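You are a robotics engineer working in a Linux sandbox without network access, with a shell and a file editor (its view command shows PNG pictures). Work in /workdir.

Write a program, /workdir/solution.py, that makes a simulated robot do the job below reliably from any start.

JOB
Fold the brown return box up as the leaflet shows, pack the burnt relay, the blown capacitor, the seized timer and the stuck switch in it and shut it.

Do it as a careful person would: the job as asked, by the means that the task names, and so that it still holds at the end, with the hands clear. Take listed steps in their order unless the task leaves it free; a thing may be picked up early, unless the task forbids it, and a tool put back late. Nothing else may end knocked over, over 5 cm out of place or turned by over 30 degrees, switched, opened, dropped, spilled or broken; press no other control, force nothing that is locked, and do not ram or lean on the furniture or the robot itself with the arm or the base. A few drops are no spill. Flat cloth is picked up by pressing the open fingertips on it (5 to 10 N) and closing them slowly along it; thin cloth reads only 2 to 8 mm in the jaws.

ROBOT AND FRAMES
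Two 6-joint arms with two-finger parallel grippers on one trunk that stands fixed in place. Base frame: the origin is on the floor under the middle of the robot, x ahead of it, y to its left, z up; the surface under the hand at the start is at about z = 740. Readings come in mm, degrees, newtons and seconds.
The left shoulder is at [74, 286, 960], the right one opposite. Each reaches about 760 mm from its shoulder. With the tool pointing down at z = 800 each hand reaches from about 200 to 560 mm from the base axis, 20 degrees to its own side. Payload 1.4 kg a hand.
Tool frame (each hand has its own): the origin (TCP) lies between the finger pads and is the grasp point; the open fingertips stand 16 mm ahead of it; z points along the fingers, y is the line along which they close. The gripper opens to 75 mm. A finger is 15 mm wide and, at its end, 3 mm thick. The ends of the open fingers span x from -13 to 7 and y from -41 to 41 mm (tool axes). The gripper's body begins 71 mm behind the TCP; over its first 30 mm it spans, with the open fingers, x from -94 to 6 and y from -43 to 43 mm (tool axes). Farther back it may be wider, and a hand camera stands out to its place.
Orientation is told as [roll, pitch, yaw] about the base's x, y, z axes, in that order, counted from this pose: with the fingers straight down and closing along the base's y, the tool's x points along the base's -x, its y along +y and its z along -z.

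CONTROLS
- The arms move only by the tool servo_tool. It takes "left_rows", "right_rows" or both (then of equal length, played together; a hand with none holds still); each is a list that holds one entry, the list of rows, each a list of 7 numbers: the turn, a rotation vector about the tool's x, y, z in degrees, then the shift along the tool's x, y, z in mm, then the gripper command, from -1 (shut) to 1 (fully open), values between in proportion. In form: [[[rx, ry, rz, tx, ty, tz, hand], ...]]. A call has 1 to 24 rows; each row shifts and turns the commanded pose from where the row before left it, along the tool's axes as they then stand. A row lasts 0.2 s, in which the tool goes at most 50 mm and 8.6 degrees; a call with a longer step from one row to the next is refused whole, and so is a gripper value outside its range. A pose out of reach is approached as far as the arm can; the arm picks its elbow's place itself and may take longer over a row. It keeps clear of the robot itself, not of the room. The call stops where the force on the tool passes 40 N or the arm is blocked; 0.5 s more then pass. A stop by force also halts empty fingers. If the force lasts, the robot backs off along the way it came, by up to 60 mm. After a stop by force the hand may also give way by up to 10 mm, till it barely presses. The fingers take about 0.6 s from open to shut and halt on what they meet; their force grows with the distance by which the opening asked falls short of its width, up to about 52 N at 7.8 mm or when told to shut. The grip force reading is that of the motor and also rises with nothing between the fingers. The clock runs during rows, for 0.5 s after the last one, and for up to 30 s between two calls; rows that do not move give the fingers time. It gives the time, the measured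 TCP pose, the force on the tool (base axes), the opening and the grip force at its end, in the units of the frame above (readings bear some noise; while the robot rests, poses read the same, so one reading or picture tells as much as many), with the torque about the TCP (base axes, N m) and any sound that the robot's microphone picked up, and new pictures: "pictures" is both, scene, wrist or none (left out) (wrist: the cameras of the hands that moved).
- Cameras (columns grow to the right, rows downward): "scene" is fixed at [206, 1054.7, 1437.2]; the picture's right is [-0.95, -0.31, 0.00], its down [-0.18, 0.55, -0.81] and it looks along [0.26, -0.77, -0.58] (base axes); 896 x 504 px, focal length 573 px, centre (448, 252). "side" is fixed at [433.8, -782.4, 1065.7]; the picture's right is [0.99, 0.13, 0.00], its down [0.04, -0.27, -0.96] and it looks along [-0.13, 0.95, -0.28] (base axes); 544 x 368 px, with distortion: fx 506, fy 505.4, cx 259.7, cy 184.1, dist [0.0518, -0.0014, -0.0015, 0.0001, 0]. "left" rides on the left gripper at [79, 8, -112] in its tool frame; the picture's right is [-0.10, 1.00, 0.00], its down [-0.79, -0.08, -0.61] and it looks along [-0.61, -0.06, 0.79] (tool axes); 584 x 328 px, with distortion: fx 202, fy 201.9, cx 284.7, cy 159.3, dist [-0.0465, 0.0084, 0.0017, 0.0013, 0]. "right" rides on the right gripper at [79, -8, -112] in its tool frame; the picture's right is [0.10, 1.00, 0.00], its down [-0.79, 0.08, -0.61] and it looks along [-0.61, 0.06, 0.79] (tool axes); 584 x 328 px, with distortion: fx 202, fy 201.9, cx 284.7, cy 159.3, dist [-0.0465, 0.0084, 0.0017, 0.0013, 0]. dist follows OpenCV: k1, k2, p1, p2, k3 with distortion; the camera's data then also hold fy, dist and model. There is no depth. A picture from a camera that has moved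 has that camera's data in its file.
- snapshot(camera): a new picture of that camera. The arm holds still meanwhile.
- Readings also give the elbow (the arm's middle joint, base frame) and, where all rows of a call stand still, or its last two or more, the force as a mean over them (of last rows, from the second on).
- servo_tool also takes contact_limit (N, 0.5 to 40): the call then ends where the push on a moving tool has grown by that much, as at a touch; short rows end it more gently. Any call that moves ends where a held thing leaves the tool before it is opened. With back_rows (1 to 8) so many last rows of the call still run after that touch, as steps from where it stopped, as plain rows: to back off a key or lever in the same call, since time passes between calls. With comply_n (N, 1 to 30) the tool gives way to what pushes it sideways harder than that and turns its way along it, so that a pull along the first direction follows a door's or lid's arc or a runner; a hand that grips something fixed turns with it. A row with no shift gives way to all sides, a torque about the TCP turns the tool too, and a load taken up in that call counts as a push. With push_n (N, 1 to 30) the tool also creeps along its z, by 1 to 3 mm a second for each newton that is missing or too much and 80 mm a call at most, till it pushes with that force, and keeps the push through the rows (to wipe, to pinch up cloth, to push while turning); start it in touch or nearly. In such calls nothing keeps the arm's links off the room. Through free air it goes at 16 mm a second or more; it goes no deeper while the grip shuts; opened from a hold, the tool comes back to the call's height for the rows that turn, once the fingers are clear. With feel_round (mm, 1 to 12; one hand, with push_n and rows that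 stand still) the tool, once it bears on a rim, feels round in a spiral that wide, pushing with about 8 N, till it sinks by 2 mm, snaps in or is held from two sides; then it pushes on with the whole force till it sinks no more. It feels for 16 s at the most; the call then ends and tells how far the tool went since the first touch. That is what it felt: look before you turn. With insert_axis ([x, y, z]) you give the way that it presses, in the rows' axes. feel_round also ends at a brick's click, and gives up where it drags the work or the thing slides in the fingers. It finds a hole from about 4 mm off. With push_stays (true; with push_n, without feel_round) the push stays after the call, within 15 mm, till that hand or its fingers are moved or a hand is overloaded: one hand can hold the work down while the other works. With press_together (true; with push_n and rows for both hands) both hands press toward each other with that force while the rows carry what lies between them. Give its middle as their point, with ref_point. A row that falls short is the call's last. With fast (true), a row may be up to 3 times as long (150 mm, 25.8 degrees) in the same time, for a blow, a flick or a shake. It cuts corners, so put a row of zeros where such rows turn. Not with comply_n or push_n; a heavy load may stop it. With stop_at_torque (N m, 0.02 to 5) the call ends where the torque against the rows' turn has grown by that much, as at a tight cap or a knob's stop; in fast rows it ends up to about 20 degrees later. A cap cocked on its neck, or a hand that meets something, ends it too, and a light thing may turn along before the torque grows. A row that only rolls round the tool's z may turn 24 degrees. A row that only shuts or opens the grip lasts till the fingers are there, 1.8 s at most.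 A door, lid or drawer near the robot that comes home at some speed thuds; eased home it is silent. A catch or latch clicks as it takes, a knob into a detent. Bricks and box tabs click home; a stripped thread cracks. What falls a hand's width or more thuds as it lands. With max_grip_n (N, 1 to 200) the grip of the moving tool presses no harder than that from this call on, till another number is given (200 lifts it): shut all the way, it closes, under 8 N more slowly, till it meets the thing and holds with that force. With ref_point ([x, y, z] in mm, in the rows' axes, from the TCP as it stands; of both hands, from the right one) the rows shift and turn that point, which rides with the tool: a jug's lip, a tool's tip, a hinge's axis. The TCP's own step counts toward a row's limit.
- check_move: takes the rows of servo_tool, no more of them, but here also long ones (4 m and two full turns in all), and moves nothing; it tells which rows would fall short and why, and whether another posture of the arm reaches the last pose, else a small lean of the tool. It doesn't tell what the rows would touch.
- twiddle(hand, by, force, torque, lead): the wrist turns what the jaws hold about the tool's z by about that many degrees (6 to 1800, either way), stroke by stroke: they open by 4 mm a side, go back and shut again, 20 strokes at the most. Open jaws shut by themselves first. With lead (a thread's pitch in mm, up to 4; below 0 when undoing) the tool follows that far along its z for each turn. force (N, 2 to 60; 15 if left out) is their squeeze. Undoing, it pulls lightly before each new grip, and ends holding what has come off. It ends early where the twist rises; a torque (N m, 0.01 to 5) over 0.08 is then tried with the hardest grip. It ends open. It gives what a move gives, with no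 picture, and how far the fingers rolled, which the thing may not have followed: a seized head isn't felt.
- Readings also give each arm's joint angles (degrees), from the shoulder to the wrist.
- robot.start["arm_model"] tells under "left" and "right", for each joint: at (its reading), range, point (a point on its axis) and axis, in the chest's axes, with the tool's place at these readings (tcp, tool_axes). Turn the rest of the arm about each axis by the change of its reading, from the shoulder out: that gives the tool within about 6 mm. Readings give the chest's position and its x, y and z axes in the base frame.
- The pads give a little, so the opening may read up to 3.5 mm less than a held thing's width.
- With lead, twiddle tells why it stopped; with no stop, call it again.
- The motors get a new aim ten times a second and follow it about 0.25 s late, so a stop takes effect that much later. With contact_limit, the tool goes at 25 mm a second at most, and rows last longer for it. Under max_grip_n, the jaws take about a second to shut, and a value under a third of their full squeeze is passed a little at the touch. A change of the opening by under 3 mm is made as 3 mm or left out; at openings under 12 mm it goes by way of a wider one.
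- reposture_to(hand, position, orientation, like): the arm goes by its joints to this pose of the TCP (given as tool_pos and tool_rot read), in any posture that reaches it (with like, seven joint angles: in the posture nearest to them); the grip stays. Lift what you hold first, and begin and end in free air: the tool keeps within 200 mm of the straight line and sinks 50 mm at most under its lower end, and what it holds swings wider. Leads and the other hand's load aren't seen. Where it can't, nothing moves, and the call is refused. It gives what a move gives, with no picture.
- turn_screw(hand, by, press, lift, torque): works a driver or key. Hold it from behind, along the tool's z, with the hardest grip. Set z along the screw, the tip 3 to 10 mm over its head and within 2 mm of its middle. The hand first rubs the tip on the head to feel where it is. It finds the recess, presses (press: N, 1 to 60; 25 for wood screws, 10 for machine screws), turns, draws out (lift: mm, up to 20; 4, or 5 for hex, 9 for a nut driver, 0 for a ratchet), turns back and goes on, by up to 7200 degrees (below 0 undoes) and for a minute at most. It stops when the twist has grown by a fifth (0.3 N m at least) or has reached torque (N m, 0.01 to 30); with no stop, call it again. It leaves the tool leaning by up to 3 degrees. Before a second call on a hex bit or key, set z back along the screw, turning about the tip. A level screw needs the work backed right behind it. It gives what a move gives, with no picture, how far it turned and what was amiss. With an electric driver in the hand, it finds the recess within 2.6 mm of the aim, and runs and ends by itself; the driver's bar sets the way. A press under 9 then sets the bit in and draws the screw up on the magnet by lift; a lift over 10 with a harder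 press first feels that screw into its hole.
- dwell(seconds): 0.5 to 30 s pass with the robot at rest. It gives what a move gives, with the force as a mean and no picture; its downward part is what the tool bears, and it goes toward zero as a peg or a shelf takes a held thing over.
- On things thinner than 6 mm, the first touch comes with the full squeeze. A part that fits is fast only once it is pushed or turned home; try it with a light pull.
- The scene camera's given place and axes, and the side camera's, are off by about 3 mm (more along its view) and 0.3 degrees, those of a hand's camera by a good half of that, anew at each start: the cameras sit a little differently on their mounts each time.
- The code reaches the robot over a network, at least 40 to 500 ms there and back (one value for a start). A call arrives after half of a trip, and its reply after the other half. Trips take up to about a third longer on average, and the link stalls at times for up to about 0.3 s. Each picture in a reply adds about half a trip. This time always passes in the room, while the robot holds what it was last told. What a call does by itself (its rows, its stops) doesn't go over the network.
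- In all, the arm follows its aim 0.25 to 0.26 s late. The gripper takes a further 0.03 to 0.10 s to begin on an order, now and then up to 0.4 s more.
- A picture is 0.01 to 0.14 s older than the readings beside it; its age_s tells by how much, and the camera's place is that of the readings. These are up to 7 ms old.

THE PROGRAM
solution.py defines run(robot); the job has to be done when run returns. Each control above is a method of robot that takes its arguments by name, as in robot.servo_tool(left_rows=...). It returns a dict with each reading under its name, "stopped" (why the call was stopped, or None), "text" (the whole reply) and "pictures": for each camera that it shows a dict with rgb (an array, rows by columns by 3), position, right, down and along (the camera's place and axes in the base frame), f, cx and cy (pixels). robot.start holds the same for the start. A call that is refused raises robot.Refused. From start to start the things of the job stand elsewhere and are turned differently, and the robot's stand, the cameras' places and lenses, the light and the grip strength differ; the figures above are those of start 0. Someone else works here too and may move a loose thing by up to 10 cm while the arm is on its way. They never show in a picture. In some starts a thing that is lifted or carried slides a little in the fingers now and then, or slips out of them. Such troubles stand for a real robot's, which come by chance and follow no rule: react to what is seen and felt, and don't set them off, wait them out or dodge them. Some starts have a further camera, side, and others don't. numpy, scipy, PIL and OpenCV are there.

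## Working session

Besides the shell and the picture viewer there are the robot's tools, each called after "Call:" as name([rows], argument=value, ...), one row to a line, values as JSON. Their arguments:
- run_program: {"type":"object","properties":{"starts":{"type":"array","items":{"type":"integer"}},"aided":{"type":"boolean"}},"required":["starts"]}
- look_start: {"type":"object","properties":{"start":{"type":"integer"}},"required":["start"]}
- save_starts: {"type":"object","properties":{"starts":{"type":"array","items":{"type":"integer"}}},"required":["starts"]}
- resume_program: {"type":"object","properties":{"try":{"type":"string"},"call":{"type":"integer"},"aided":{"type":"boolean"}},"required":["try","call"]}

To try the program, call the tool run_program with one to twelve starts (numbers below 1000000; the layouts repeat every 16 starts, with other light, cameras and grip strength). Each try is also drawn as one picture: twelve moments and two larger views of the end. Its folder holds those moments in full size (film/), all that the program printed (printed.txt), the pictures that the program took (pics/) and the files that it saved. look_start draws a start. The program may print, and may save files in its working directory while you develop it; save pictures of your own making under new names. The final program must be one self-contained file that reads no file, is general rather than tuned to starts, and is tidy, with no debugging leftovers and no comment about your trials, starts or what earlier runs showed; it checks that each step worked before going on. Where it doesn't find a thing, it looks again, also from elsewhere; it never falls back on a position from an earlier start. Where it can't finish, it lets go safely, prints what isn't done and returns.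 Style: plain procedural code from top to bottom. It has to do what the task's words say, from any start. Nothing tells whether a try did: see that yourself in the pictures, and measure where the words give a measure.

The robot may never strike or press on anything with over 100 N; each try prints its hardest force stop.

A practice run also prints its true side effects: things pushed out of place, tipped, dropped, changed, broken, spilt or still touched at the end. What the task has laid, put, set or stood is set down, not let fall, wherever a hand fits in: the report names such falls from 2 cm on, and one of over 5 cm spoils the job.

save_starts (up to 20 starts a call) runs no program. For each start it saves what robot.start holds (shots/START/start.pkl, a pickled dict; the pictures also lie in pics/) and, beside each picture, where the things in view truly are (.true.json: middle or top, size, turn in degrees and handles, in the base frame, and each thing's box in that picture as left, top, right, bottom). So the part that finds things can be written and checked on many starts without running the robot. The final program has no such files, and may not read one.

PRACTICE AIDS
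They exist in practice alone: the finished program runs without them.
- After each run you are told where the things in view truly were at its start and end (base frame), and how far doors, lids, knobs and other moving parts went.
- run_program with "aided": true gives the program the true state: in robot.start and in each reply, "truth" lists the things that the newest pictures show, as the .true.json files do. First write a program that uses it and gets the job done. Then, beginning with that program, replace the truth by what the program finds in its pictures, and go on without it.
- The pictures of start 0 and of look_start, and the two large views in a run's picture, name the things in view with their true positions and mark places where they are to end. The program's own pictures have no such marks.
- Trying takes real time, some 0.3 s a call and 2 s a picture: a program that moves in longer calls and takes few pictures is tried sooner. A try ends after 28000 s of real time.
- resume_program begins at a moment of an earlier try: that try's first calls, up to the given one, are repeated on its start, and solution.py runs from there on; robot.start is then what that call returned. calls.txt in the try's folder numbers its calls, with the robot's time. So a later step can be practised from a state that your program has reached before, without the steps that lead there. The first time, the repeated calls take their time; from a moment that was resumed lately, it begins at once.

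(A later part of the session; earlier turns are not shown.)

```bash
cd /workdir; sed -n 326,402p p/e_fold.py; cat p/c_look.py
```

```text
        for z, gap, lean, down in ((34, 34, 32, 5), (33, 28, 22, 9), (30, 28, 0, 12), (16, 28, 0, 12), (12, 28, 0, 18)):
            if lean or tip('right')[2] > K.middle[2] + 15:
                move('right', [straddling(K, -3, z, gap, lean, push - np.interp(z, [16, 33], [2, 0]), down, 3)], step=10)
        if tip('right')[2] < K.middle[2] + 32:
            break
        move('right', [straddling(K, -20, 52, 46, 0, 0, 0), straddling(K, -20, 32, 56, 50, 0, 0),
                       straddling(K, -3, 32, 56, 50, 5, 1)], step=12)
    else:
        raise Trouble('the inner wall would not go down')
    for gap in (22, 16, 10):
        move('right', [straddling(K, -3, 12, gap, 0, 1, 0, 2)])
    if not 6.5 < grip('right', 25) < 12:
        raise Trouble('the inner wall did not roll in')
    wall = tip('right') * [1, 1, 0] + ((K.middle[2] + S.origin[2]) / 2 + 25) * UP
    release('right', 20, wall - tip('right'))
    return wall


def seat_tabs(wall):
    """Holds the doubled wall lightly and pushes it down till both tabs have clicked, then presses its top square."""
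    R = across('right', wall, S.V)
    for u, squeeze, push in ((0, 9, 30), (0, 14, 35), (40, 12, 33), (-40, 12, 33)):
        if S.clicks < 2:
            move('right', [to(wall + u * S.U + lag('right'), R)], step=15)
            grip('right', squeeze)
            ahead = lag('right') * [1, 1, 0]
            move('right', [pressing('right', tip('right') + ahead - 0.25 * push * UP, R, -push * UP)], step=5)
            move('right', [to(tip('right') + ahead, R), to(None, gap=20)], step=15)
    release('right', 22 if S.clicks > 1 else 60, 70 * UP)
    unpin('left')
    rest('left')
    if S.clicks < 2:
        raise Trouble('the tabs did not click into their slots')
    for name in ('front wall', 'wall top', 'inner wall', 'left front ear', 'right front ear', 'left side', 'right side'):
        expect(name, 90)
    top, R = wall + 2 * S.V + 28 * UP, across('right', wall, S.U)
    move('right', [to(top + 18 * UP, R, 40)])
    settle('right', top + 12 * UP)
    ahead = lag('right') * [1, 1, 0]
    move('right', [to(top + ahead), pressing('right', top + ahead, R, -34 * UP)], step=5)
    move('right', [to(top + ahead, R), to(top + 45 * UP)], step=20)


def fold_front():
    bring(MAIN_STATION)
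    if fold('front wall') < 10:
        rock(-1)
        expect('front wall', 22)
    S.clicks = 0
    seat_tabs(roll_front(stand_front()))
    look('right', 14, 4)


# ---------------------------------------------------------------- the lid

def bend_back():
    """Bends the back wall a little, so that the lid floats over the table."""
    bring(MAIN_STATION)
    rock(1)
    expect('back wall', 16)
    expect('lid', 1)
    go('right', at(0, 20, 110), upright(S.heading), 75)
    look('right', 14, 4, [('back wall', 0, 36)] + [(side + ' back ear', 60, 100) for side in HANDS])
    if fold('back wall') < 8:
        for side in HANDS:
            if fold(side + ' back ear') < 84:
                fold_ear(side, 1)
        raise Trouble('the back wall did not bend')


def fold_on_lid(hand, name, u, v, out, length, press, pitch):
    """Gets under a panel of the floating lid, holds the lid down with the other hand and folds the panel."""
    holder = OTHER[hand]
    K = crease(at(u, v, 1.5), out)
    held = poise(holder, -u / 6, 192, out, sweeping_start(hand, K, length, pitch), above=85)
    look(hand)
    K.middle = at(u, v, 1.5)


def merit(view, fit):
    return support(view, fit)[0]


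def believable(view, fit):
    _, length, share = support(view, fit)
    return length > 12 and share > 0.65


def search(view, fit, spin, far):
    """Fits, within spin and far of the one given, whose shadows on the table cover most card and least else."""
    cell, half = 5, 76
    x, y = fit[:2] - far - cell * half
    size = 2 * (far + cell * half) + 1
    evidence = sample(view, (2 * view.card - 1) * view.free, table_grid(x, x + size, y, y + size, cell))
    found = []
    for change in np.arange(-spin, spin + 1, 5):
        trial = fit.copy()
        trial[FOLDS] += change
        shape = np.zeros((2 * half + 1, 2 * half + 1), np.uint8)
        for panel, R, t in zip(PANELS, *panel_frames(trial, view.pivot)):
            rays = np.array(panel[4], float) @ R[:, :2].T + t - view.position
            shadow = view.position + rays * ((TABLE - view.position[2]) / np.minimum(rays[:, 2:], -20))
            cv2.fillConvexPoly(shape, np.round((shadow - fit[:3])[:, 1::-1] / cell + half).astype(np.int32), 1)
        pattern = 2.0 * shape - cv2.dilate(shape, np.ones((9, 9)))
        _, score, _, (j, i) = cv2.minMaxLoc(cv2.matchTemplate(evidence, pattern.astype(np.float32), cv2.TM_CCORR))
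        trial[:2] += np.array([i, j]) * cell - far
        found.append((score, trial))
    return [trial for _, trial in sorted(found, key=lambda item: -item[0])[:5]]


def fit_view(view, shift=8, spin=1.5, unsure=()):
    """The best fit of the box near where it is believed to be; unsure gives folds with their ranges."""
    guess = S.fit.copy()
    guess[2:6] = TABLE + S.offset[view.camera][2], 0, 0, S.twist.get(view.camera, 0)
    tilt = (2, 3, 3, 2) if view.camera in HANDS else (1, 0.01, 0.01, 0.01)
    doubt = np.r_[shift, shift, tilt, spin, np.where(S.creased[1:], 3, 0.3)]
    loose = doubt.copy()
    ranges = [(FOLDS + NAMES.index(name), low, high) for name, low, high in unsure]
    for k, low, high in ranges:
        loose[k] = min(8, (high - low) / 4)

    def worth(fit):
        return merit(view, fit) - 0.5 * (((fit - guess) / doubt)[:FOLDS + 1] ** 2).sum() - 0.04 * np.abs(fit - guess).sum()

    def folded(fit, k, a):
        return np.r_[fit[:k], a, fit[k + 1:]]

    starts = [guess] + [folded(guess, k, a) for k, low, high in ranges[:1] for a in np.arange(low + 8, high, 20)]
    fit = max([refine(view, start, start, loose) for start in starts], key=worth)
    if support(view, fit)[2] < 0.88:
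        starts = [guess + np.pad(1.5 * shift * way(a)[:2], (0, len(guess) - 2)) for a in range(45, 360, 90)]
        fit = max([fit] + [refine(view, start, guess, loose) for start in starts], key=worth)
    for k, low, high in ranges:
        fit = max([folded(fit, k, a) for a in (fit[k], *np.arange(low, high + 1, 4))], key=worth)
        guess[k], doubt[k] = fit[k], 5
    return refine(view, fit, guess, doubt, (0.2, 0.1, 0.05)) if unsure else fit


def believe(fit):
    S.fit, S.origin, S.heading = fit, fit[:3], fit[FOLDS]
    S.U, S.V = way(S.heading - 90), way(S.heading)


def go_by(camera):
    """Shifts the believed place of the box to where a camera has it: each camera and its hand are a little off."""
    believe(np.r_[S.fit[:2] + S.offset[camera][:2] - S.offset[S.camera][:2], TABLE + S.offset[camera][2], S.fit[3:]])
    S.camera = camera


def adopt(fit, unsure):
    """Believes a fit's place of the box and, of its folds, those that were in doubt."""
    told = [name in [other for other, _, _ in unsure] for name in NAMES[1:]]
    believe(np.r_[fit[:FOLDS + 1], np.where(told, fit[FOLDS + 1:], S.fit[FOLDS + 1:])])


def locate(view, spin=30, far=130):
    """Looks for the box farther afield in one view, if need be with the last folds otherwise. Tells whether it is there."""
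    go_by(view.camera)
    before = S.fit
    trials = search(view, np.r_[S.fit[:3], 0, 0, 0, S.fit[FOLDS:]], spin, far)
    for unsure in ([], [(name, -60 * ('ear' in name), 112) for name in S.changed])[:1 + bool(S.changed)]:
        fits = []
        for S.fit in trials:
            fits.append(fit_view(view, 10, 4, unsure))
        fit = max(fits, key=lambda f: merit(view, f))
        if believable(view, fit):
            adopt(fit, unsure)
            return True
    believe(before)
    return False


def look(camera, shift=8, spin=1.5, unsure=()):
    """Takes a picture and finds the box as that camera has it; a box far from its place stops the step."""
    view = take_view(camera)
    share = (0.5 if camera in S.compared else 1) * (camera != S.camera)
    shift = shift if camera in S.compared else 16
    go_by(camera)
    before = S.fit
    fit = fit_view(view, shift, spin, unsure)
    if not believable(view, fit):
        if not locate(take_view('scene')):
            raise Trouble('the box was lost from sight')
        go_by(camera)
        fit = fit_view(view, 14, 2, unsure)
    if believable(view, fit):
        adopt(fit, unsure)
    elif unsure or apart(S.origin, [before[:3]]) > 30:
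        raise Trouble('the box is not as it should be')
    else:
        believe(before)
    if apart(S.origin, [before[:3]]) > 25 + 2 * shift:
        raise Trouble('the box has been moved')
    S.offset[camera] += (S.origin - before[:3]) * [share, share, 0]
    S.twist[camera] += 0.5 * (S.fit[5] - S.twist[camera])
    S.askew[camera] = S.fit[3:6].copy()
    S.compared.add(camera)
    return view


def find_again():
    """Looks for the box from above with each camera in turn."""
    for hand in HANDS:
        unpin(hand)
        rest(hand)
    spin = 40 if fold('back wall') > 20 else 90 if S.creased.any() else 180
    if locate(take_view('scene'), spin, 200):
        return
    for k, hand in product(range(3), HANDS[::-1]):
        go(hand, *lookout(hand, k), clear=200)
        if locate(take_view(hand), spin, 200):
            return
        rest(hand)
    raise Trouble('the box is not to be seen')


def lookout(hand, k=0):
    """A place, axes and opening from which a hand's camera sees much of the table."""
    x, y, lean = ((300, 150, 15), (410, 130, -5), (310, 340, 5))[k]
    return np.array([x, -y * SIGN[hand], TABLE + 210]), upright(0, lean, (-1, 0, 0)), 75


def at(u, v, z=0):
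    return S.origin + u * S.U + v * S.V + z * UP


def in_box(point):
    return np.array([S.U, S.V, UP]) @ (point - S.origin)


def fold(name):
    return S.fit[FOLDS + NAMES.index(name)]


def creased(name):
    return bool(S.creased[NAMES.index(name)])


def expect(name, angle):
    S.fit[FOLDS + NAMES.index(name)] = angle
    S.creased[NAMES.index(name)] = True
    S.changed = [other for other in NAMES if other == name or other in S.changed]


def on_panel(name, u, v, lift=0, folds=()):
    """Where a point of the flat blank is now, or would be with some folds at other angles."""
    fit = np.r_[S.fit[:3], 0, 0, 0, S.fit[FOLDS:]]
    for other, angle in dict(folds).items():
        fit[FOLDS + NAMES.index(other)] = angle
    R, t = panel_frames(fit, S.origin)
    return R[NAMES.index(name)] @ [u, v, lift] + t[NAMES.index(name)]


# ---------------------------------------------------------------- finding the parts

PARTS = {'burnt relay': (40, 32, (5, 8)),       # length, width, and the middle as told from the red label
         'blown capacitor': (47, 33, (0, 7)),
         'seized timer': (54, 44, (11, 11)),
         'stuck switch': (42, 26, (0, 0))}
PART_TOP = 20.5


def righted(view, error):
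    """The view with its camera turned back by the error found for it."""
    T = Rotation.from_rotvec(np.radians(error)).as_matrix().T
    return SimpleNamespace(**{**vars(view), 'position': view.pivot + T @ (view.position - view.pivot),
                              'right': T @ view.right, 'down': T @ view.down, 'along': T @ view.along})


def redness(colour):
    red, green, blue = np.moveaxis(colour, -1, 0)
    return (red - green - np.maximum(green - blue, 0)) / (red + green + 0.15)


def red_marks(view, x0, x1, y0, y1, height=PART_TOP):
    """Middle, direction, length and breadth of each red patch at the height of a part's top."""
    grid = table_grid(x0, x1, y0, y1, 1, height)
    red = cv2.GaussianBlur(sample(view, redness(view.colour) * view.free, grid), (0, 0), 1.5)
    cores = red > np.maximum(0.055, 0.5 * cv2.dilate(red, np.ones((25, 25))))
    count, labels, stats, _ = cv2.connectedComponentsWithStats(cores.astype(np.uint8))
    marks = []
    for k in range(1, count):
        if 45 < stats[k, 4] < 750:
            points = grid[labels == k]
            spreads, axes = np.linalg.eigh(np.cov(points[:, :2].T))
            marks.append((points.mean(0), heading(axes[:, 1]), *np.sqrt(12 * np.abs(spreads[::-1]))))
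    return marks


def patch(view, image, middle, yaw, xs, ys):
    x, y = np.meshgrid(xs, ys, indexing='ij')
    return sample(view, image, middle + x[..., None] * way(yaw) + y[..., None] * way(yaw + 90))


def outline_merit(view, middle, yaw, length, width):
    """How well a top of that size, lying there, is marked out by edges and free of them inside."""
    logs = np.log(patch(view, view.colour, middle, yaw, np.arange(-34, 35), np.arange(-34, 35)) + 0.08)
    a, b, total = round(length / 2), round(width / 2), 0
    for image, a, b in ((logs, a, b), (logs.transpose(1, 0, 2), b, a)):
        steps = np.tanh(5 * np.abs(image[3:] - image[:-3]).max(2))[:, 37 - b:32 + b]
        lines = np.percentile(steps, 30, axis=1)
        total += lines[31 - a:35 - a].max() + lines[31 + a:35 + a].max() - lines[37 - a:29 + a].mean()
    return total / 4


def parts_near(view, place, far=130, height=PART_TOP):
    """The parts that a close view shows round a place: name, middle and direction of each."""
    parts = []
    for label, yaw, length, breadth in red_marks(view, place[0] - far, place[0] + far,
                                                 place[1] - far, place[1] + far, height):
        if not (17 < length < 38 and length > 1.5 * breadth):
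            continue
        red, _, blue = np.median(patch(view, view.colour, label, yaw, np.arange(-16, 17), [-9, 9]), (0, 1))
        options = []
        for name, (long, wide, (dx, dy)) in PARTS.items():
            for a in yaw + np.array([0, -5, 5, 180, 175, 185]):
                middle = label + dx * way(a) + dy * way(a + 90)
                dot = redness(patch(view, view.colour, label, a, np.arange(23, 28), np.arange(18, 23))).mean() > 0.1
                sign = {'seized timer': 2 * dot - 1, 'stuck switch': 2 * (blue - red > 0.15 * (blue + red)) - 1}
                options.append((outline_merit(view, middle, a, long, wide) + 0.6 * sign.get(name, 0), name, middle, a))
        score, name, middle, a = max(options, key=lambda option: option[0])
        if score > 0.25:
            parts.append(SimpleNamespace(name=name, place=middle * [1, 1, 0] + TABLE * UP, yaw=a, size=PARTS[name][:2]))
    if height == PART_TOP and apart(place, [part.place for part in parts]) > 35:
        parts += lumps_near(view, place, parts)
    return sorted(parts, key=lambda part: apart(place, [part.place]))


def lumps_near(view, place, parts):
    """Other things of a part's size, found by their sharp edges: after a fall a part may hide its label."""
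    plain = view.free * (view.card < 0.7)
    for part in parts:
        corners = [part.place + turn(UP, part.yaw) @ (np.array([part.size[0] / 2 + 3, part.size[1] / 2 + 3, PART_TOP]) * corner)
                   for corner in product((-1, 1), (-1, 1), (0, 1))]
        cv2.fillConvexPoly(plain, cv2.convexHull(project(view, corners).astype(np.int32)), 0)
    grid = table_grid(max(place[0] - 110, 225), place[0] + 120, max(place[1] - 110, -375), place[1] + 120, 1, 13)
    light = sample(view, view.light, grid)
    (dx, dy), soft = (np.gradient(cv2.GaussianBlur(light, (0, 0), blur)) for blur in (1.2, 4))
    edges = (np.hypot(dx, dy) - 1.2 * np.hypot(*soft) > 0.018) & (cv2.erode(sample(view, plain, grid), np.ones((7, 7))) > 0.99)
    count, labels = cv2.connectedComponents(cv2.dilate(edges.astype(np.uint8), np.ones((11, 11))))
    lumps = []
    for own in (edges & (labels == k) for k in range(1, count)):
        yaw = np.angle(((dx + 1j * dy)[own] ** 4).sum(), deg=True) / 4
        axes = np.array([way(yaw), way(yaw + 90)])
        low, high = np.percentile(grid[own] @ axes.T, [1, 99], axis=0)
        middle, size = (low + high) / 2 @ axes + TABLE * UP, high - low
        if own.sum() > 280 and 20 < min(size) and max(size) < 85 and apart(middle, [part.place for part in parts]) > 38:
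            lumps.append(SimpleNamespace(name='fallen part', place=middle, yaw=yaw + 90 * (size[1] > size[0]), size=(54, 47)))
    return lumps


def spot_parts(views, right_end):
    """Rough places of the parts in distant views."""
    spots = []
    for view in views:
        for middle, _, length, _ in red_marks(view, 130, 780, right_end, 240):
            ring = patch(view, view.colour, middle, 0, [-45, 0, 45], [-45, 0, 45]).reshape(-1, 3)
            plain = (np.ptp(ring, axis=1) < 0.2 * ring.max(1)) & (ring.min(1) > 0.2)
            if length < 40 and plain.sum() >= 3 and on_free_ground(middle):
                spots.append((np.linalg.norm(middle - view.position) / view.f, middle - PART_TOP * UP))
    places = []
    for _, place in sorted(spots, key=lambda spot: spot[0]):
        if all(np.linalg.norm(place - other) > 42 for other in places):
            places.append(place)
    return places


def upright_view(view):
    """A hand camera's view, set right by the box if that is in it."""
    fit = fit_view(view, 14, 0.5)
    return righted(view, fit[3:6]) if believable(view, fit) else view


def on_free_ground(points):
    """Whether points keep out of the far left of the table, where the leaflet stands, or within the blank's first place."""
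    return (points[..., None, :2] <= S.bounds).all(-1).any(-1)
```

```bash
cd /workdir; cat t43.py; python3 t43.py; cat p/z_debug.py; cat lg; cat x_cap.py
```

```text
import re,glob,sys
for d in sorted(glob.glob('runs/064_*')+glob.glob('runs/072_*')):
    L=open(d+'/log.txt').read().split('\n'); step=None; seq=[]; tz=None; prev={}; 
    for i,l in enumerate(L):
        m=re.match(r'===== (\d+)',l)
        if m: step=int(m[1]); cnt=0; ang=0
        if step not in (12,13): continue
        H='R' if step==12 else 'L'; s=1 if step==12 else -1
        p=re.search(H+r'\((-?\d+),(-?\d+),(-?\d+)\) e\((-?\d+),(-?\d+),(-?\d+)\)',l)
        if '>get_under' in l and p and not seq and tz is None: tz=int(p[3])
        if '>sweep' in l and p: seq.append((s*int(p[1]),int(p[3]),s*int(p[4])))
        if 'TRUE' in l and seq:
            m=re.search(H+r'W=(-?\d+)',l); new=int(m[1]) if m else 0
            cnt+=1
            if cnt<=3: print(d[5:8],d[-3:],H,'tz',tz,'from',ang,'->',new,'|',' '.join('%d,%d'%q[:2] for q in seq[-5:-2]),'e',seq[-3][2] if len(seq)>2 else '','| press %d,%d'%seq[-2][:2],'n',len(seq)-2)
            ang=new; seq=[]; tz=None
064 176 R tz 4 from 0 -> 54 | 104,17 94,25 78,30 e 28 | press 81,-1 n 4
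064 176 R tz 5 from 54 -> 94 | 79,34 78,33 73,34 e 32 | press 55,7 n 7
064 176 L tz -5 from 0 -> 68 | 114,13 100,28 86,35 e 44 | press 62,34 n 4
064 176 L tz -5 from 68 -> 95 | 88,31 83,29 76,30 e 36 | press 67,8 n 6
064 179 R tz 0 from 0 -> 95 | 83,26 80,26 77,26 e 43 | press 61,4 n 6
064 179 L tz 8 from 0 -> 93 | 109,29 81,42 70,40 e 36 | press 52,9 n 5
064 181 R tz 3 from 0 -> 53 | 102,18 90,30 73,33 e 24 | press 73,4 n 4
064 181 R tz 4 from 53 -> 92 | 73,37 72,37 72,38 e 30 | press 59,8 n 10
064 181 L tz 4 from 0 -> 55 | 108,21 94,34 75,37 e 31 | press 78,0 n 4
064 181 L tz 5 from 55 -> 93 | 75,36 74,36 72,37 e 37 | press 53,8 n 8
064 183 R tz 3 from 0 -> 54 | 102,13 96,20 78,27 e 24 | press 79,0 n 4
064 183 R tz 3 from 54 -> 96 | 81,28 79,27 76,28 e 40 | press 62,6 n 7
064 183 L tz 11 from 0 -> 48 | 124,25 114,37 77,51 e 35 | press 35,58 n 4
064 183 L tz 11 from 48 -> 55 | 88,38 77,42 72,43 e 21 | press 77,5 n 5
064 183 L tz 11 from 55 -> 57 | 91,43 80,47 71,44 e 18 | press 78,5 n 5
064 185 R tz 4 from 0 -> 93 | 98,23 82,29 75,31 e 34 | press 56,4 n 5
064 185 L tz -4 from 0 -> 62 | 111,15 99,29 81,34 e 37 | press 63,36 n 4
064 185 L tz -4 from 62 -> 93 | 80,31 78,31 77,31 e 35 | press 61,5 n 8
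064 187 R tz 0 from 0 -> 94 | 80,29 78,29 74,30 e 52 | press 58,9 n 8
064 187 L tz 3 from 0 -> 93 | 95,33 76,36 73,36 e 34 | press 55,8 n 5
064 189 R tz 2 from 0 -> 94 | 79,30 79,30 76,31 e 47 | press 62,8 n 7
064 189 L tz 8 from 0 -> 53 | 107,27 93,38 74,39 e 32 | press 77,0 n 4
064 189 L tz 9 from 53 -> 46 | 98,41 85,42 61,42 e 4 | press 65,4 n 4
064 189 L tz 9 from 46 -> 47 | 106,31 95,41 72,43 e 3 | press 64,4 n 3
064 191 R tz 2 from 0 -> 55 | 96,23 80,27 78,27 e 36 | press 83,1 n 5
064 191 R tz 3 from 55 -> 94 | 76,33 76,33 71,34 e 34 | press 54,8 n 8
064 191 L tz 2 from 0 -> 94 | 95,34 80,38 74,36 e 39 | press 60,11 n 5
072 192 R tz 4 from 0 -> 54 | 101,17 88,29 74,30 e 28 | press 78,-1 n 4
072 192 R tz 4 from 54 -> 93 | 78,29 76,30 72,30 e 35 | press 56,5 n 8
072 192 L tz -4 from 0 -> 7 | 96,41 72,39 65,36 e 4 | press 67,5 n 4
072 192 L tz -4 from 7 -> 62 | 113,15 102,30 85,39 e 38 | press 62,39 n 4
072 192 L tz -4 from 62 -> 93 | 80,34 78,34 73,35 e 34 | press 61,8 n 8
072 193 R tz 1 from 0 -> 94 | 76,28 75,29 73,29 e 40 | press 57,7 n 7
072 193 L tz 5 from 0 -> 59 | 76,32 74,33 73,33 e 43 | press 81,4 n 6
072 193 L tz 6 from 59 -> 59 | 75,31 75,31 74,32 e 36 | press 79,4 n 9
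072 193 L tz 5 from 59 -> 59 | 76,31 75,31 74,31 e 40 | press 79,4 n 10
072 194 R tz 2 from 0 -> 55 | 96,22 79,28 74,28 e 32 | press 79,-1 n 5
072 194 R tz 2 from 55 -> 94 | 79,27 77,27 68,29 e 34 | press 54,6 n 8
072 194 L tz 0 from 0 -> 93 | 99,32 78,39 69,35 e 31 | press 56,7 n 5
072 197 R tz 3 from 0 -> 55 | 75,31 74,31 73,31 e 44 | press 77,4 n 8
072 197 R tz 6 from 55 -> 55 | 76,29 75,29 75,28 e 36 | press 76,5 n 9
072 197 R tz 6 from 55 -> 55 | 76,29 75,29 74,29 e 42 | press 76,5 n 11
072 198 R tz -1 from 0 -> 95 | 79,29 74,29 62,33 e 40 | press 48,11 n 8
072 198 L tz -1 from 0 -> 93 | 99,30 81,37 68,34 e 33 | press 51,8 n 5
072 199 R tz 2 from 0 -> 94 | 79,28 75,27 74,27 e 39 | press 63,4 n 6
072 199 L tz 9 from 0 -> 54 | 95,33 80,36 67,39 e 27 | press 73,3 n 4
072 199 L tz 8 from 54 -> 54 | 87,31 78,35 71,36 e 15 | press 75,3 n 4
072 199 L tz 8 from 54 -> 55 | 88,32 79,35 72,37 e 15 | press 75,3 n 4
072 200 R tz 2 from 0 -> 94 | 77,28 75,27 72,28 e 49 | press 60,7 n 8
072 200 L tz 3 from 0 -> 61 | 96,33 75,36 69,35 e 30 | press 84,0 n 5
072 200 L tz 3 from 61 -> 61 | 77,34 77,34 76,34 e 25 | press 84,0 n 7
072 200 L tz 3 from 61 -> 62 | 78,33 77,33 76,33 e 30 | press 84,0 n 8
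072 202 R tz 8 from 0 -> 55 | 97,23 82,30 67,34 e 24 | press 70,-1 n 4
072 202 R tz 9 from 55 -> 57 | 93,30 85,31 78,33 e 18 | press 76,-1 n 4
072 202 R tz 9 from 57 -> 58 | 91,29 83,29 76,31 e 17 | press 75,0 n 4
072 204 R tz 5 from 0 -> 57 | 96,23 77,28 73,29 e 32 | press 78,-1 n 5
072 204 R tz 5 from 57 -> 58 | 75,31 74,31 74,31 e 26 | press 77,0 n 8
072 204 R tz 6 from 58 -> 58 | 74,32 74,32 74,32 e 24 | press 79,3 n 8
072 205 R tz 2 from 0 -> 53 | 99,24 78,35 71,35 e 29 | press 75,3 n 5
072 205 R tz 1 from 53 -> 94 | 78,30 76,29 73,29 e 43 | press 59,7 n 9
072 205 L tz 7 from 0 -> 6 | 110,16 99,28 e 26 | press 56,47 n 2
072 205 L tz 9 from 6 -> 54 | 101,30 93,31 75,41 e 40 | press 55,44 n 4
072 205 L tz 9 from 54 -> 55 | 91,29 83,31 74,33 e 19 | press 76,2 n 4


# ================================================================ DEVELOPMENT ONLY
import sys, time, pickle, base64, zlib, traceback
np.set_printoptions(precision=1, suppress=True, linewidth=250)
D = SimpleNamespace(t0=time.time(), file=open('log.txt', 'a'), T={}, looks=0, step='', n=0)
SHORT = {'right front ear': 'RFe', 'left front ear': 'LFe', 'right back ear': 'RBe', 'left back ear': 'LBe', 'right side': 'RS',
         'left side': 'LS', 'front wall': 'FW', 'wall top': 'WT', 'inner wall': 'IW', 'back wall': 'BW', 'lid': 'LID',
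         'left lid wing': 'LW', 'right lid wing': 'RW', 'lid flap': 'FL', 'left wing': 'LW', 'right wing': 'RW', 'flap': 'FL'}
def log(*a):
    print(*a, file=D.file, flush=True)
def truth_line(r):
    T = {t['name'].replace('brown return box ', ''): t for t in r.get('truth') or []}
    D.T.update(T)
    s = ' '.join('%s=%.0f' % (SHORT[k], t['now']) for k, t in T.items() if k in SHORT and abs(t['now']) > 1.5)
    b = T.get('brown return box')
    return s + (' box(%.0f,%.0f,%.0f,%.0f t%s)' % (*b['centre'], b['yaw'] + 90, b['tilt']) if b else '')
def iv(v):
    return '(' + ','.join('%.0f' % x for x in v) + ')'
class Pictures(dict):
    def __missing__(s, k):
        return None
_make_view = make_view
def make_view(camera, picture):
    return picture and _make_view(camera, picture)
class Proxy:
    def __init__(s, robot):
        s.r, s.start, s.Refused = robot, robot.start, robot.Refused
    def __getattr__(s, name):
        def call(**a):
            names = [f.name for f in traceback.extract_stack()[:-1]]
            names = [n for n in names[names.index('run_debug') + 1:] if n not in ('play', 'move', 'carry_out', 'look_debug', 'run_plain', '<listcomp>')]
            if name == 'servo_tool' and any(n in names[-1:] for n in PICS):
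                a['pictures'] = 'wrist'
            r = getattr(s.r, name)(**a)
            D.n += 1
            old, S.reply = S.reply, r
            if name == 'servo_tool':
                kept = dict(S.command)
                for h in HANDS:
                    for row in a.get(h + '_rows', [[]])[0]:
                        p, R = S.command[h]
                        S.command[h] = p + R @ row[3:6], R @ Rotation.from_rotvec(np.radians(row[:3])).as_matrix()
                M = np.array([S.U, S.V, UP])
                hands = [h for h in HANDS if h + '_rows' in a]
                hands += [OTHER[hands[0]]] * (names[-2:] == ['fold_on_lid', 'pin'])
                extra = [l[:230] for l in r['text'].split('\n') if not l.startswith(('left_', 'right_', 'time_s', 'chest', 'left joints', 'right joints', 'stops so far', 'picture'))]
                log(D.n, '%.0f/%.0f' % (time.time() - D.t0, r['time_s']), '>'.join(names[-2:]), 'r%d' % len(a[hands[0] + '_rows'][0]),
                    *['%s%s e%s F%s o%.0f' % (h[0].upper(), iv(in_box(tip(h))), iv(-M @ lag(h)), iv(M @ force(h)), opening(h)) for h in hands],
                    truth_line(r) if 'pictures' in a else '', *(['\n      !!', extra] if extra else []))
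                S.command = kept
            elif name == 'snapshot':
                log(D.n, '   ', '>'.join(names[-3:-1]), a['camera'], 'TRUE', truth_line(r))
                D.shot = r
                pickle.dump((a['camera'], {**old, **r}, state()), open('shot%03d.pkl' % D.n, 'wb'))
            S.reply = old
            return r
        return call
def state():
    return pickle.loads(pickle.dumps({k: v for k, v in vars(S).items() if k not in ('robot', 'reply', 'room_at', 'first_views')}))
def fit_line():
    return ' '.join('%s=%.0f' % (SHORT[n], fold(n)) for n in NAMES[1:] if abs(fold(n)) > 1.5) + ' box(%.0f,%.0f,%.0f,%.0f) err%s off%s' % (*S.origin, S.heading, iv(S.fit[3:6]), iv(S.offset[S.camera]))
_look, _locate, _carry_out, _parts_near, _spot_parts, _plan_push = look, locate, carry_out, parts_near, spot_parts, plan_push
def look_debug(camera, shift=8, spin=1.5, unsure=()):
    t = time.process_time()
    try:
        view = _look(camera, shift, spin, unsure)
        _, n, good = support(view, S.fit)
        log('        FIT', fit_line(), 'good %.2f of %d' % (good, n), [shift, spin, list(unsure)] if unsure else '', 'cpu %.1f' % (time.process_time() - t))
        return view
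    except Trouble:
        log('        FIT failed', fit_line(), [shift, spin, list(unsure)])
        raise
look = look_debug
def locate(view, *a):
    found = _locate(view, *a)
    log('        LOCATE', view.camera, found, fit_line())
    return found
def true_parts():
    return ' '.join('%s%s' % (k.split()[1][:3], iv([*t['centre'], t['yaw'], t['tilt']])) for k, t in D.T.items() if k in PARTS)
def parts_near(*a):
    parts = _parts_near(*a)
    log('        PARTS', *['%s%s' % (p.name.split()[1][:3], iv([*p.place[:2], p.yaw])) for p in parts], '| TRUE', true_parts())
    return parts
_lid_is_shut = lid_is_shut
def lid_is_shut():
    done = _lid_is_shut()
    cam, r, _ = pickle.load(open('shot%03d.pkl' % D.n, 'rb'))
    log('        FIT SHUT', done, fit_line(), 'good %.2f of %d' % support(make_view(cam, r['pictures'][cam]), S.fit)[:0:-1])
    return done
_flap_is_folded = flap_is_folded
def flap_is_folded():
    done = _flap_is_folded()
    cam, r, _ = pickle.load(open('shot%03d.pkl' % D.n, 'rb'))
    view = make_view(cam, r['pictures'][cam])
    fit = fit_view(view, 8, 1.5, [('flap', 20, 120), ('lid', 56, 86)])
    log('        FIT FLAP', done, [(n, round(fit[FOLDS + NAMES.index(n)])) for n in ('back wall', 'lid', 'flap')], iv(in_box(fit[:3])), 'good %.2f of %d' % support(view, fit)[:0:-1])
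    return done
def spot_parts(*a):
    spots = _spot_parts(*a)
    log('        SPOTS', *[iv(p[:2]) for p in spots], '| TRUE', true_parts())
    return spots
def plan_push(*a):
    t = time.process_time()
    push = _plan_push(*a)
    log('        PUSH', push, '->', pushed(box_pose(), push), 'cpu %.1f' % (time.process_time() - t))
    return push
def carry_out(what, *a):
    k = [s[0] for s in ALL_STEPS].index(what)
    n = D.n
    log('=====', k, what, 'after call', n)
    pickle.dump(state(), open('state%02d.pkl' % k, 'wb'))
    t = S.reply['time_s']
    done = _carry_out(what, *a)
    D.step += '%d:%s/%.0fs%s ' % (k, n, S.reply['time_s'] - t, '' if done else ' FAILED')
    return done
_print = print
def print(*a, **k):
    _print(*(a if 'file' in k else [str(x)[:110] if str(x).startswith('Not done') else x for x in a]), **k)
    if 'file' not in k:
        log('#####', *a)
ALL_STEPS = list(STEPS)
run_plain, _begin = run, begin
def begin(robot):
    _begin(robot)
    truth_line(robot.start)
    D.n = D.spec[2]
    if D.spec[3]:
        vars(S).update(pickle.loads(zlib.decompress(base64.b64decode(D.spec[3]))))
        S.room_at = lambda place: True
        S.board = vars(S).get('board', np.array([[475, 285, 740.0]]))
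        S.changed, S.margin = [], 10
def run_debug(robot):
    D.spec = min(SPECS, key=lambda spec: abs(spec[0] - robot.start['time_s']))
    STEPS[:] = ALL_STEPS[D.spec[1]:LAST + 1]
    if D.spec[3]:
        robot.start['pictures'] = Pictures()
    try:
        run_plain(Proxy(robot))
    except Exception:
        print(traceback.format_exc()[-900:])
    print(D.step, 'real %.0f' % (time.time() - D.t0))
run = run_debug
#!/usr/bin/env python3
"""lg TRY FROM TO [all|brief]: compact log"""
import sys,re,glob
d=sorted(glob.glob(f'/workdir/runs/{sys.argv[1]}*'))[0]; lo,hi=(int(sys.argv[2]),int(sys.argv[3])) if len(sys.argv)>3 else (0,9999); mode=sys.argv[-1]
head=''; ch={}
L=open(d+'/log.txt').read().split('\n'); n=0; last={}; true={}
def angles(l): return {k:int(v) for k,v in re.findall(r'\b([A-Z]{2,3}e?)=(-?\d+)',l)}
for i,l in enumerate(L):
    m=re.match(r'(\d+) ',l)
    if m: n=int(m[1])
    flagged=i+1<len(L) and '!!' in L[i+1]
    show=lo<=n<=hi
    if ' TRUE' in l and m:
        true=angles(l); ch={k:v for k,v in true.items() if abs(v-last.get(k,0))>2}; last.update(ch); box=re.search(r'box\S+ t\S+',l); box=box[0] if box else ''
        head=f"{n} {l.split(' TRUE')[0].split()[-1][0]}: "+' '.join(f'{k}={v}' for k,v in ch.items())+' '+box.replace(' t0','')
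        continue
    if not show: continue
    if 'FIT' in l or 'LOCATE' in l:
        f=angles(l); uns=re.findall(r"\('([a-z ]+)'",l)
        bad={k:v for k,v in f.items() if (k in true and abs(v-true[k])>4) or (uns and k in ch)}
        b=re.search(r'box\S+',l)[0]; g=re.search(r'good (\S+)',l)
        if mode!='brief' or uns or not g or float(g[1])<0.8: print(head,'|',' '.join(l.split()[:3]) if 'LOCATE' in l else 'failed' if 'failed' in l else '',' '.join(f'{k}={v}' for k,v in bad.items()),b,g[1] if g else '')
        continue
    if m and ' r' in l:
        name=l.split()[2].split('>')[-1]
        if not flagged and mode!='all' and (mode=='brief' or name in ('go','unpin','go_both','release')): continue
        l=f"{n} {name} "+' '.join(l.split()[4:])
        l=l.replace('-0,','0,').replace('-0)','0)').replace(' o0','')
    elif l.strip().startswith(('PARTS','SPOTS','PUSH')) and mode=='brief': continue
    print(re.sub(r'\(the readings are from.*|; the commanded.*| cpu [\d.]+|approached as far as the arm can','',l.strip())[:200])

_carry_cap = carry_out
def carry_out(what, *a):
    return S.reply['time_s'] < 1330 and _carry_cap(what, *a)
```

```bash
cd /workdir; sed -e 's/(12,13)/(4,5)/; s/step==12/step==5/g; s/W=/S=/; s/cnt<=3/cnt<=6/; s/glob.glob(.runs\/064_\*.)+//' t43.py > t44.py; python3 t44.py; ./sl 072 | tail -40
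```

```text
072 192 L tz -1 from 0 -> 52 | 117,22 114,29 117,29 e 60 | press 48,58 n 4
072 192 L tz 0 from 52 -> 86 | 93,37 86,35 74,37 e 27 | press 62,12 n 5
072 192 L tz 0 from 86 -> 91 | 109,27 92,39 79,41 e 8 | press 63,20 n 3
072 192 R tz 5 from 0 -> 65 | 95,36 82,34 59,40 e 20 | press 49,1 n 5
072 192 R tz 3 from 65 -> 66 | 118,16 111,26 92,38 e 21 | press 57,41 n 3
072 192 R tz 6 from 66 -> 88 | 90,30 81,31 71,33 e 26 | press 61,18 n 6
072 193 L tz 1 from 0 -> 83 | 85,35 80,34 75,35 e 32 | press 62,14 n 5
072 193 L tz 0 from 83 -> 89 | 116,22 99,34 80,40 e 5 | press 58,9 n 3
072 193 R tz 1 from 0 -> 85 | 116,33 91,43 73,40 e 24 | press 55,12 n 4
072 193 R tz 1 from 85 -> 91 | 116,23 98,39 80,39 e 8 | press 58,8 n 3
072 194 L tz 2 from 0 -> 62 | 112,30 104,33 68,45 e 19 | press 50,2 n 4
072 194 L tz 4 from 62 -> 84 | 82,34 80,34 77,35 e 27 | press 63,10 n 6
072 194 L tz 3 from 84 -> 91 | 114,26 97,40 81,39 e 10 | press 60,9 n 3
072 194 R tz 4 from 0 -> 61 | 108,34 91,36 79,35 e 31 | press 51,45 n 4
072 194 R tz 3 from 61 -> 87 | 95,36 85,36 69,40 e 18 | press 58,10 n 5
072 194 R tz 3 from 87 -> 92 | 101,35 86,38 79,37 e 9 | press 61,8 n 4
072 196 L tz 3 from 0 -> 86 | 105,36 87,37 72,40 e 26 | press 58,13 n 4
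072 196 L tz 2 from 86 -> 92 | 114,29 94,42 80,42 e 9 | press 57,9 n 3
072 196 R tz 6 from 0 -> 86 | 107,36 89,38 71,36 e 23 | press 54,13 n 4
072 196 R tz 6 from 86 -> 92 | 113,28 98,41 83,41 e 10 | press 58,8 n 3
072 197 L tz 3 from 0 -> 62 | 116,22 103,35 86,38 e 26 | press 53,46 n 3
072 197 L tz 3 from 62 -> 82 | 93,37 80,37 75,37 e 12 | press 56,13 n 4
072 197 L tz 4 from 82 -> 90 | 109,30 89,40 77,39 e 6 | press 52,7 n 3
072 197 L tz 3 from 90 -> 94 | 111,29 89,41 77,41 e 5 | press 51,9 n 3
072 197 R tz -2 from 0 -> 83 | 88,41 75,40 72,41 e 25 | press 53,17 n 5
072 197 R tz -1 from 83 -> 88 | 118,21 102,35 82,41 e 6 | press 58,8 n 3
072 198 L tz 3 from 0 -> 61 | 121,21 114,27 102,37 e 32 | press 50,47 n 3
072 198 L tz 4 from 61 -> 87 | 97,36 88,36 73,36 e 24 | press 65,13 n 5
072 198 L tz 2 from 87 -> 93 | 113,27 99,39 84,41 e 11 | press 66,12 n 3
072 198 R tz -1 from 0 -> 58 | 126,17 123,27 109,43 e 33 | press 66,46 n 3
072 198 R tz -2 from 58 -> 84 | 81,32 78,32 73,34 e 29 | press 63,12 n 7
072 198 R tz -1 from 84 -> 91 | 115,19 99,34 81,39 e 7 | press 60,9 n 3
072 199 L tz 2 from 0 -> 82 | 101,35 83,36 75,37 e 26 | press 57,14 n 4
072 199 L tz 2 from 82 -> 88 | 115,25 96,41 77,41 e 6 | press 53,8 n 3
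072 199 R tz 4 from 0 -> 85 | 107,40 85,42 73,38 e 23 | press 57,13 n 4
072 199 R tz 4 from 85 -> 92 | 112,32 93,41 81,42 e 10 | press 56,12 n 3
072 200 L tz 4 from 0 -> 84 | 106,37 84,41 72,39 e 24 | press 56,13 n 4
072 200 L tz 4 from 84 -> 91 | 113,28 93,41 78,41 e 7 | press 54,10 n 3
072 200 R tz 1 from 0 -> 84 | 88,40 77,38 72,39 e 27 | press 56,15 n 5
072 200 R tz 1 from 84 -> 90 | 117,24 100,37 82,41 e 7 | press 57,8 n 3
072 202 L tz 4 from 0 -> 88 | 107,30 92,38 72,41 e 25 | press 55,12 n 4
072 202 R tz 4 from 0 -> 77 | 105,33 85,36 73,38 e 24 | press 60,11 n 4
072 202 R tz 4 from 77 -> 83 | 129,32 103,45 83,42 e 7 | press 59,8 n 3
072 202 R tz 4 from 83 -> 88 | 116,27 96,41 80,41 e 8 | press 56,6 n 3
072 204 L tz 2 from 0 -> 87 | 106,34 90,38 72,41 e 26 | press 56,12 n 4
072 204 L tz 2 from 87 -> 93 | 113,31 93,41 81,41 e 10 | press 59,9 n 3
072 204 R tz 3 from 0 -> 83 | 108,33 86,38 72,38 e 24 | press 55,14 n 4
072 204 R tz 2 from 83 -> 91 | 115,23 98,39 78,40 e 6 | press 52,9 n 3
072 205 L tz 6 from 0 -> 85 | 85,39 76,39 72,39 e 30 | press 56,10 n 5
072 205 L tz 5 from 85 -> 91 | 113,30 94,43 78,42 e 7 | press 54,7 n 3
072 205 R tz 1 from 0 -> 84 | 110,36 85,44 71,41 e 21 | press 54,17 n 4
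072 205 R tz 1 from 84 -> 90 | 117,23 100,36 82,42 e 7 | press 56,11 n 3
```

```bash
cd /workdir; ./lg 072_start200 484 560 | cut -c1-190
```

```text
484 r:  box(393,-170,741,87) |  LBe=81 RBe=83 box(391,-175,736,89) 0.66
PARTS cap(417,-139,7) tim(428,-205,269) swi(349,-206,179) cap(349,-144,177) rel(399,-239,350) | TRUE rel(426,-138,753,-2,0) cap(352,-141,753,177,0) tim(431,-202,754,-93,0) swi(355,-204,753,-
===== 17 shut the lid after call 484
486 r:  box(393,-170,741,87) |  FL=60 box(391,-172,736,88) 0.93
487 l:  box(393,-170,741,87) |  FL=60 box(399,-163,739,88) 0.90
488 move_both L(1,262,46) e(-2,-2,1) F(-1,0,0) o74 R(-10,-99,21) e(-2,-3,-2) F(0,-1,0)
489 move_both L(-1,55,81) e(6,15,-6) F(0,8,0) o74 R(-13,-91,25) e(-2,-9,-5) F(0,-4,1)
490 move_both L(-2,47,69) e(6,17,-15) F(0,5,-1) o75 R(-12,-92,25) e(-2,-10,-5) F(-1,-4,1)
491 move_both L(-2,48,67) e(6,-1,2) F(1,0,0) o74 R(-9,-143,45) e(-2,3,2) F(-1,1,0)
492 move_both L(-3,48,67) e(6,-1,3) F(0,0,1) o74 R(-32,-140,72) e(-2,0,2) F(-2,2,1) o75
493 r: BW=90 LID=56 box(392,-172,741,88) |  BW=90 LID=58 LBe=81 RBe=83 box(390,-175,739,88) 0.87
494 move_both L(3,53,71) e(3,-3,8) F(-1,2,2) o74 R(-32,-139,74) e(-2,1,4) F(-1,1,0) o75
495 r:  box(388,-181,741,89) |  LBe=81 RBe=83 box(388,-185,738,88) 0.84
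496 move_both L(5,59,69) e(2,-3,8) F(0,1,1) o74 R(-32,-140,75) e(-2,0,5) F(-1,1,0) o75
497 r: LID=62 box(388,-183,741,89) |  LID=65 LBe=81 RBe=83 box(387,-189,738,88) 0.85
498 tuck_flap R(3,-93,72) e(0,-2,2) F(1,-2,0) o60 WT=90 FL=62 LID=62 BW=90 FW=89 IW=90 RBe=90 LBe=90 LFe=90 RW=94 LW=94 box(388,-183,741,89 t0)
499 move_both L(5,61,68) e(2,-1,6) F(0,1,1) o74 R(1,-90,67) e(2,-5,1) F(1,-3,0) o60
500 move_both L(4,59,70) e(1,3,3) F(0,2,0) o74 R(-2,-83,63) e(1,-6,2) F(1,-3,0) o60
501 move_both L(4,56,72) e(1,19,-10) F(3,2,1) o75 R(-4,-74,60) e(2,-8,1) F(2,-4,0) o60
502 move_both L(3,53,73) e(5,57,-44) F(-1,12,0) o75 R(-4,-70,60) e(12,-20,-3) F(-2,-11,3) o60Traceback (most recent call last):
  File "/workdir/./lg", line 21, in <module>
    b=re.search(r'box\S+',l)[0]; g=re.search(r'good (\S+)',l)
      ~~~~~~~~~~~~~~~~~~~~~~^^^
TypeError: 'NoneType' object is not subscriptable
```

```bash
cd /workdir; sed -i "s/    if 'FIT' in l or 'LOCATE' in l:/    if ('FIT' in l and 'FIT FLAP' not in l) or 'LOCATE' in l:/" lg; ./lg 072_start200 502 600 | cut -c1-170 | sed -e 's/WT=90 //; s/FW=89 IW=90 //; s/[LR][BF]e=[0-9]* //g'
```

```text
502 move_both L(3,53,73) e(5,57,-44) F(-1,12,0) o75 R(-4,-70,60) e(12,-20,-3) F(-2,-11,3) o60
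FIT FLAP True [('back wall', 89), ('lid', 65), ('flap', 100)] (-0,9,-4) good 0.90 of 30
504 move_both L(4,52,73) e(6,61,-43) F(1,10,1) o75 R(-10,-68,44) e(18,-26,-13) F(0,-12,0) o46
505 move_both L(19,44,87) e(19,60,-24) F(-1,13,3) o75 R(-13,-68,35) e(20,-33,-19) F(0,-12,-1) o30
506 move_both L(27,35,99) e(26,57,-8) F(1,14,4) o75 R(-15,-69,33) e(20,-40,-19) F(0,-11,0) o22
507 move_both L(28,44,89) e(26,-3,41) F(-1,6,8) o74 R(-14,-73,32) e(4,-2,5) F(0,0,3) o23
508 move_both L(21,31,83) e(23,-24,51) F(0,0,2) o74 R(-22,-113,65) e(-7,-8,-25) F(0,0,-1) o20
!! ['stopped in row 8 (right hand): the held thing left the tool
511 shut_lid R(0,-77,99) e(3,-22,64) F(-3,-11,6) o23
!! ['right hand out of reach, : row 3 (row 3: the arm would meet the other arm; short by 8.0 mm and 0.0 degrees)']
512 move_both L(37,96,179) e(-1,0,-5) F(3,-3,0) o74 R(9,-39,94) e(9,22,12) F(-2,-1,1) o24
513 shut_lid R(9,-71,112) e(9,24,0) F(-1,1,0) o24
515 lid_is_shut R(16,-184,84) e(14,29,-7) F(-1,2,-1) o75
516 r: BW=49 box(411,-181,741,85) |  box(402,-188,738,86) 0.99
##### Trouble when trying to shut the lid: the lid does not stay shut.
518 s: FL=61 LID=38 box(411,-181,741,85) | LOCATE scene True FL=55 box(436,-203,740,92) 
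522 r:  box(411,-181,741,85) |  box(401,-190,737,89) 0.90
523 l:  box(411,-181,741,85) |  box(423,-175,739,88) 0.98
524 move_both L(0,267,46) e(-3,3,1) F(-1,0,1) o75 R(-25,-106,19) e(-4,-2,-7) F(3,-1,0)
525 move_both L(-5,55,71) e(4,16,-15) F(-2,4,0) o75 R(-27,-92,26) e(-3,-3,-7) F(0,-2,-1)
526 move_both L(-4,46,63) e(9,16,-11) F(1,3,2) o75 R(-27,-94,25) e(-3,-4,-7) F(1,-3,0)
527 move_both L(-5,48,61) e(8,-1,7) F(0,2,2) o75 R(-22,-152,44) e(-1,2,-2) F(-4,2,0)
528 move_both L(-5,48,61) e(8,-1,7) F(1,2,1) o75 R(-31,-140,67) e(-1,0,-3) F(0,0,0) o75
529 r: BW=90 LID=61 box(411,-183,741,84) |  BW=90 LID=60 FL=68 box(403,-185,740,87) 0.88
530 move_both L(13,58,58) e(8,0,6) F(1,1,0) o75 R(-31,-138,66) e(-1,2,-4) F(2,-1,0) o75
531 r: LID=66 box(411,-183,741,84) |  LID=68 box(403,-188,736,87) 0.94
532 tuck_flap R(2,-94,64) e(-1,-1,-3) F(-2,0,2) o60 BW=90 FL=63 FW=89 LID=66 LW=94 RW=93 LS=91 box(411,-183,741,84 t0)
533 move_both L(11,60,62) e(7,3,3) F(-1,2,1) o75 R(0,-88,57) e(1,-4,0) F(0,-2,1) o60
534 move_both L(10,59,63) e(6,7,0) F(0,1,1) o75 R(-1,-81,55) e(2,-5,-1) F(1,-1,2) o60
535 move_both L(9,57,64) e(7,21,-13) F(0,5,2) o75 R(-3,-75,53) e(5,-10,-3) F(0,-4,2) o60
536 move_both L(8,55,66) e(15,55,-45) F(1,12,0) o75 R(-3,-73,53) e(16,-25,-7) F(-1,-12,2) o60
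FIT FLAP True [('back wall', 90), ('lid', 68), ('flap', 97)] (-6,5,1) good 0.96 of 30
538 move_both L(9,56,64) e(14,61,-47) F(-1,13,2) o75 R(-7,-69,41) e(21,-26,-8) F(0,-12,1) o42
539 move_both L(15,50,74) e(19,63,-35) F(0,14,4) o75 R(-8,-69,36) e(25,-32,-10) F(-2,-11,4) o30
540 move_both L(19,46,82) e(21,66,-25) F(1,15,6) o75 R(-5,-68,36) e(30,-37,-7) F(1,-17,6) o24
541 move_both L(22,47,78) e(21,4,32) F(-2,7,6) o75 R(-2,-74,36) e(7,-4,5) F(-2,-4,7) o23
542 move_both L(17,31,77) e(19,-21,48) F(1,0,1) o75 R(-10,-121,67) e(-5,-16,-28) F(0,-1,1) o20
!! ['stopped in row 8 (right hand): the held thing left the tool
545 shut_lid R(3,-75,93) e(4,-25,60) F(-3,-18,20) o23
!! ['right hand out of reach, : row 9 (row 9: the arm would meet the other arm; short by 4.0 mm and 0.0 degrees)']
546 move_both L(28,99,169) e(0,-2,-3) F(4,-3,0) o75 R(12,-22,59) e(11,28,16) F(0,-1,2) o24
547 shut_lid R(3,-68,111) e(3,27,-1) F(1,1,-1) o24
549 lid_is_shut R(8,-181,84) e(7,31,-6) F(-1,2,1) o75
550 r: BW=37 LW=91 RW=90 LID=36 box(444,-121,741,80) |  LID=41 box(422,-127,738,84) 0.93
##### Trouble when trying to shut the lid: the lid does not stay shut.
552 s:  box(444,-121,741,80) | LOCATE scene True box(448,-119,740,77) 
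556 r: FL=62 box(444,-121,741,80) |  FL=64 box(440,-124,738,80) 0.79
557 l:  box(444,-121,741,80) |  box(452,-117,739,80) 0.98
558 move_both L(1,266,45) e(-2,1,-1) F(2,1,0) o75 R(-14,-97,23) e(-2,-2,-4) F(1,-1,0)
559 move_both L(-7,57,68) e(6,20,-9) F(0,4,1) o75 R(-17,-89,26) e(-2,-7,-8) F(1,-3,-1)
560 move_both L(-7,49,60) e(12,18,-6) F(0,4,2) o75 R(-17,-90,26) e(-2,-7,-8) F(0,-3,0)
561 move_both L(-9,51,57) e(8,2,5) F(0,0,0) o75 R(-18,-145,40) e(-6,-1,-7) F(0,1,0)
562 move_both L(-9,51,57) e(8,2,5) F(2,0,2) o75 R(-33,-141,66) e(-3,-1,-4) F(0,0,0) o75
563 r: BW=90 LID=64 box(445,-122,741,79) |  BW=90 LID=68 box(439,-127,736,80) 0.81
564 tuck_flap R(2,-93,64) e(-3,-3,-1) F(-1,-1,2) o60 BW=90 FW=89 FL=62 IW=90 LID=65 LW=91 LS=91 box(445,-122,741,79 t0)
565 move_both L(0,62,59) e(7,4,3) F(-1,1,1) o75 R(1,-87,55) e(1,-3,-2) F(0,-2,3) o60
566 move_both L(-1,62,59) e(7,9,0) F(-1,2,1) o75 R(-1,-81,52) e(2,-4,-3) F(0,-1,1) o60
567 move_both L(-3,59,61) e(9,20,-8) F(1,4,0) o75 R(-3,-76,52) e(5,-9,-3) F(0,-5,1) o60
568 move_both L(-5,56,62) e(20,48,-29) F(1,13,2) o75 R(-4,-73,52) e(16,-21,-5) F(-2,-13,4) o60
FIT FLAP True [('back wall', 89), ('lid', 67), ('flap', 99)] (-4,5,0) good 0.94 of 31
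570 move_both L(-5,55,61) e(18,52,-30) F(-2,12,2) o75 R(-4,-72,43) e(24,-21,-2) F(2,-11,0) o42
571 move_both L(-4,52,65) e(16,56,-25) F(-2,13,2) o75 R(-7,-70,38) e(22,-25,-6) F(-3,-13,4) o31
572 move_both L(-1,50,71) e(18,60,-19) F(-1,14,3) o75 R(-3,-68,38) e(22,-31,-8) F(-4,-13,9) o25
573 move_both L(7,52,70) e(18,7,26) F(-2,6,7) o75 R(0,-74,39) e(10,-3,7) F(-1,-5,7) o23
574 move_both L(9,36,73) e(26,-16,44) F(0,0,1) o75 R(-5,-112,62) e(0,-7,-36) F(0,1,0) o20
!! ['stopped in row 7 (right hand): the held thing left the tool
576 shut_lid R(-2,-63,55) e(2,-15,27) F(1,-4,11) o23
577 move_both L(16,94,146) e(0,-1,-8) F(2,-1,0) o75 R(-2,-63,55) e(2,-15,27) F(1,-4,13) o23
578 shut_lid R(-1,-95,108) e(-1,0,-4) F(1,1,0) o24
580 lid_is_shut R(3,-209,90) e(0,2,1) F(-1,1,2) o75
581 r: FL=62 box(462,-98,741,75) |  box(450,-102,739,79) 0.96
##### Trouble when trying to shut the lid: the lid does not stay shut.
##### Not done: shut the lid.
##### 0:0/0s 1:0/139s 2:62/22s 3:73/22s 4:84/54s 5:113/56s 6:143/38s 7:158/36s 8:173/36s 9:188/36s 10:203/112s 11:255/17s 12:265/52s 13:293/205s 14:398/47s 15:420/23s 16:
```

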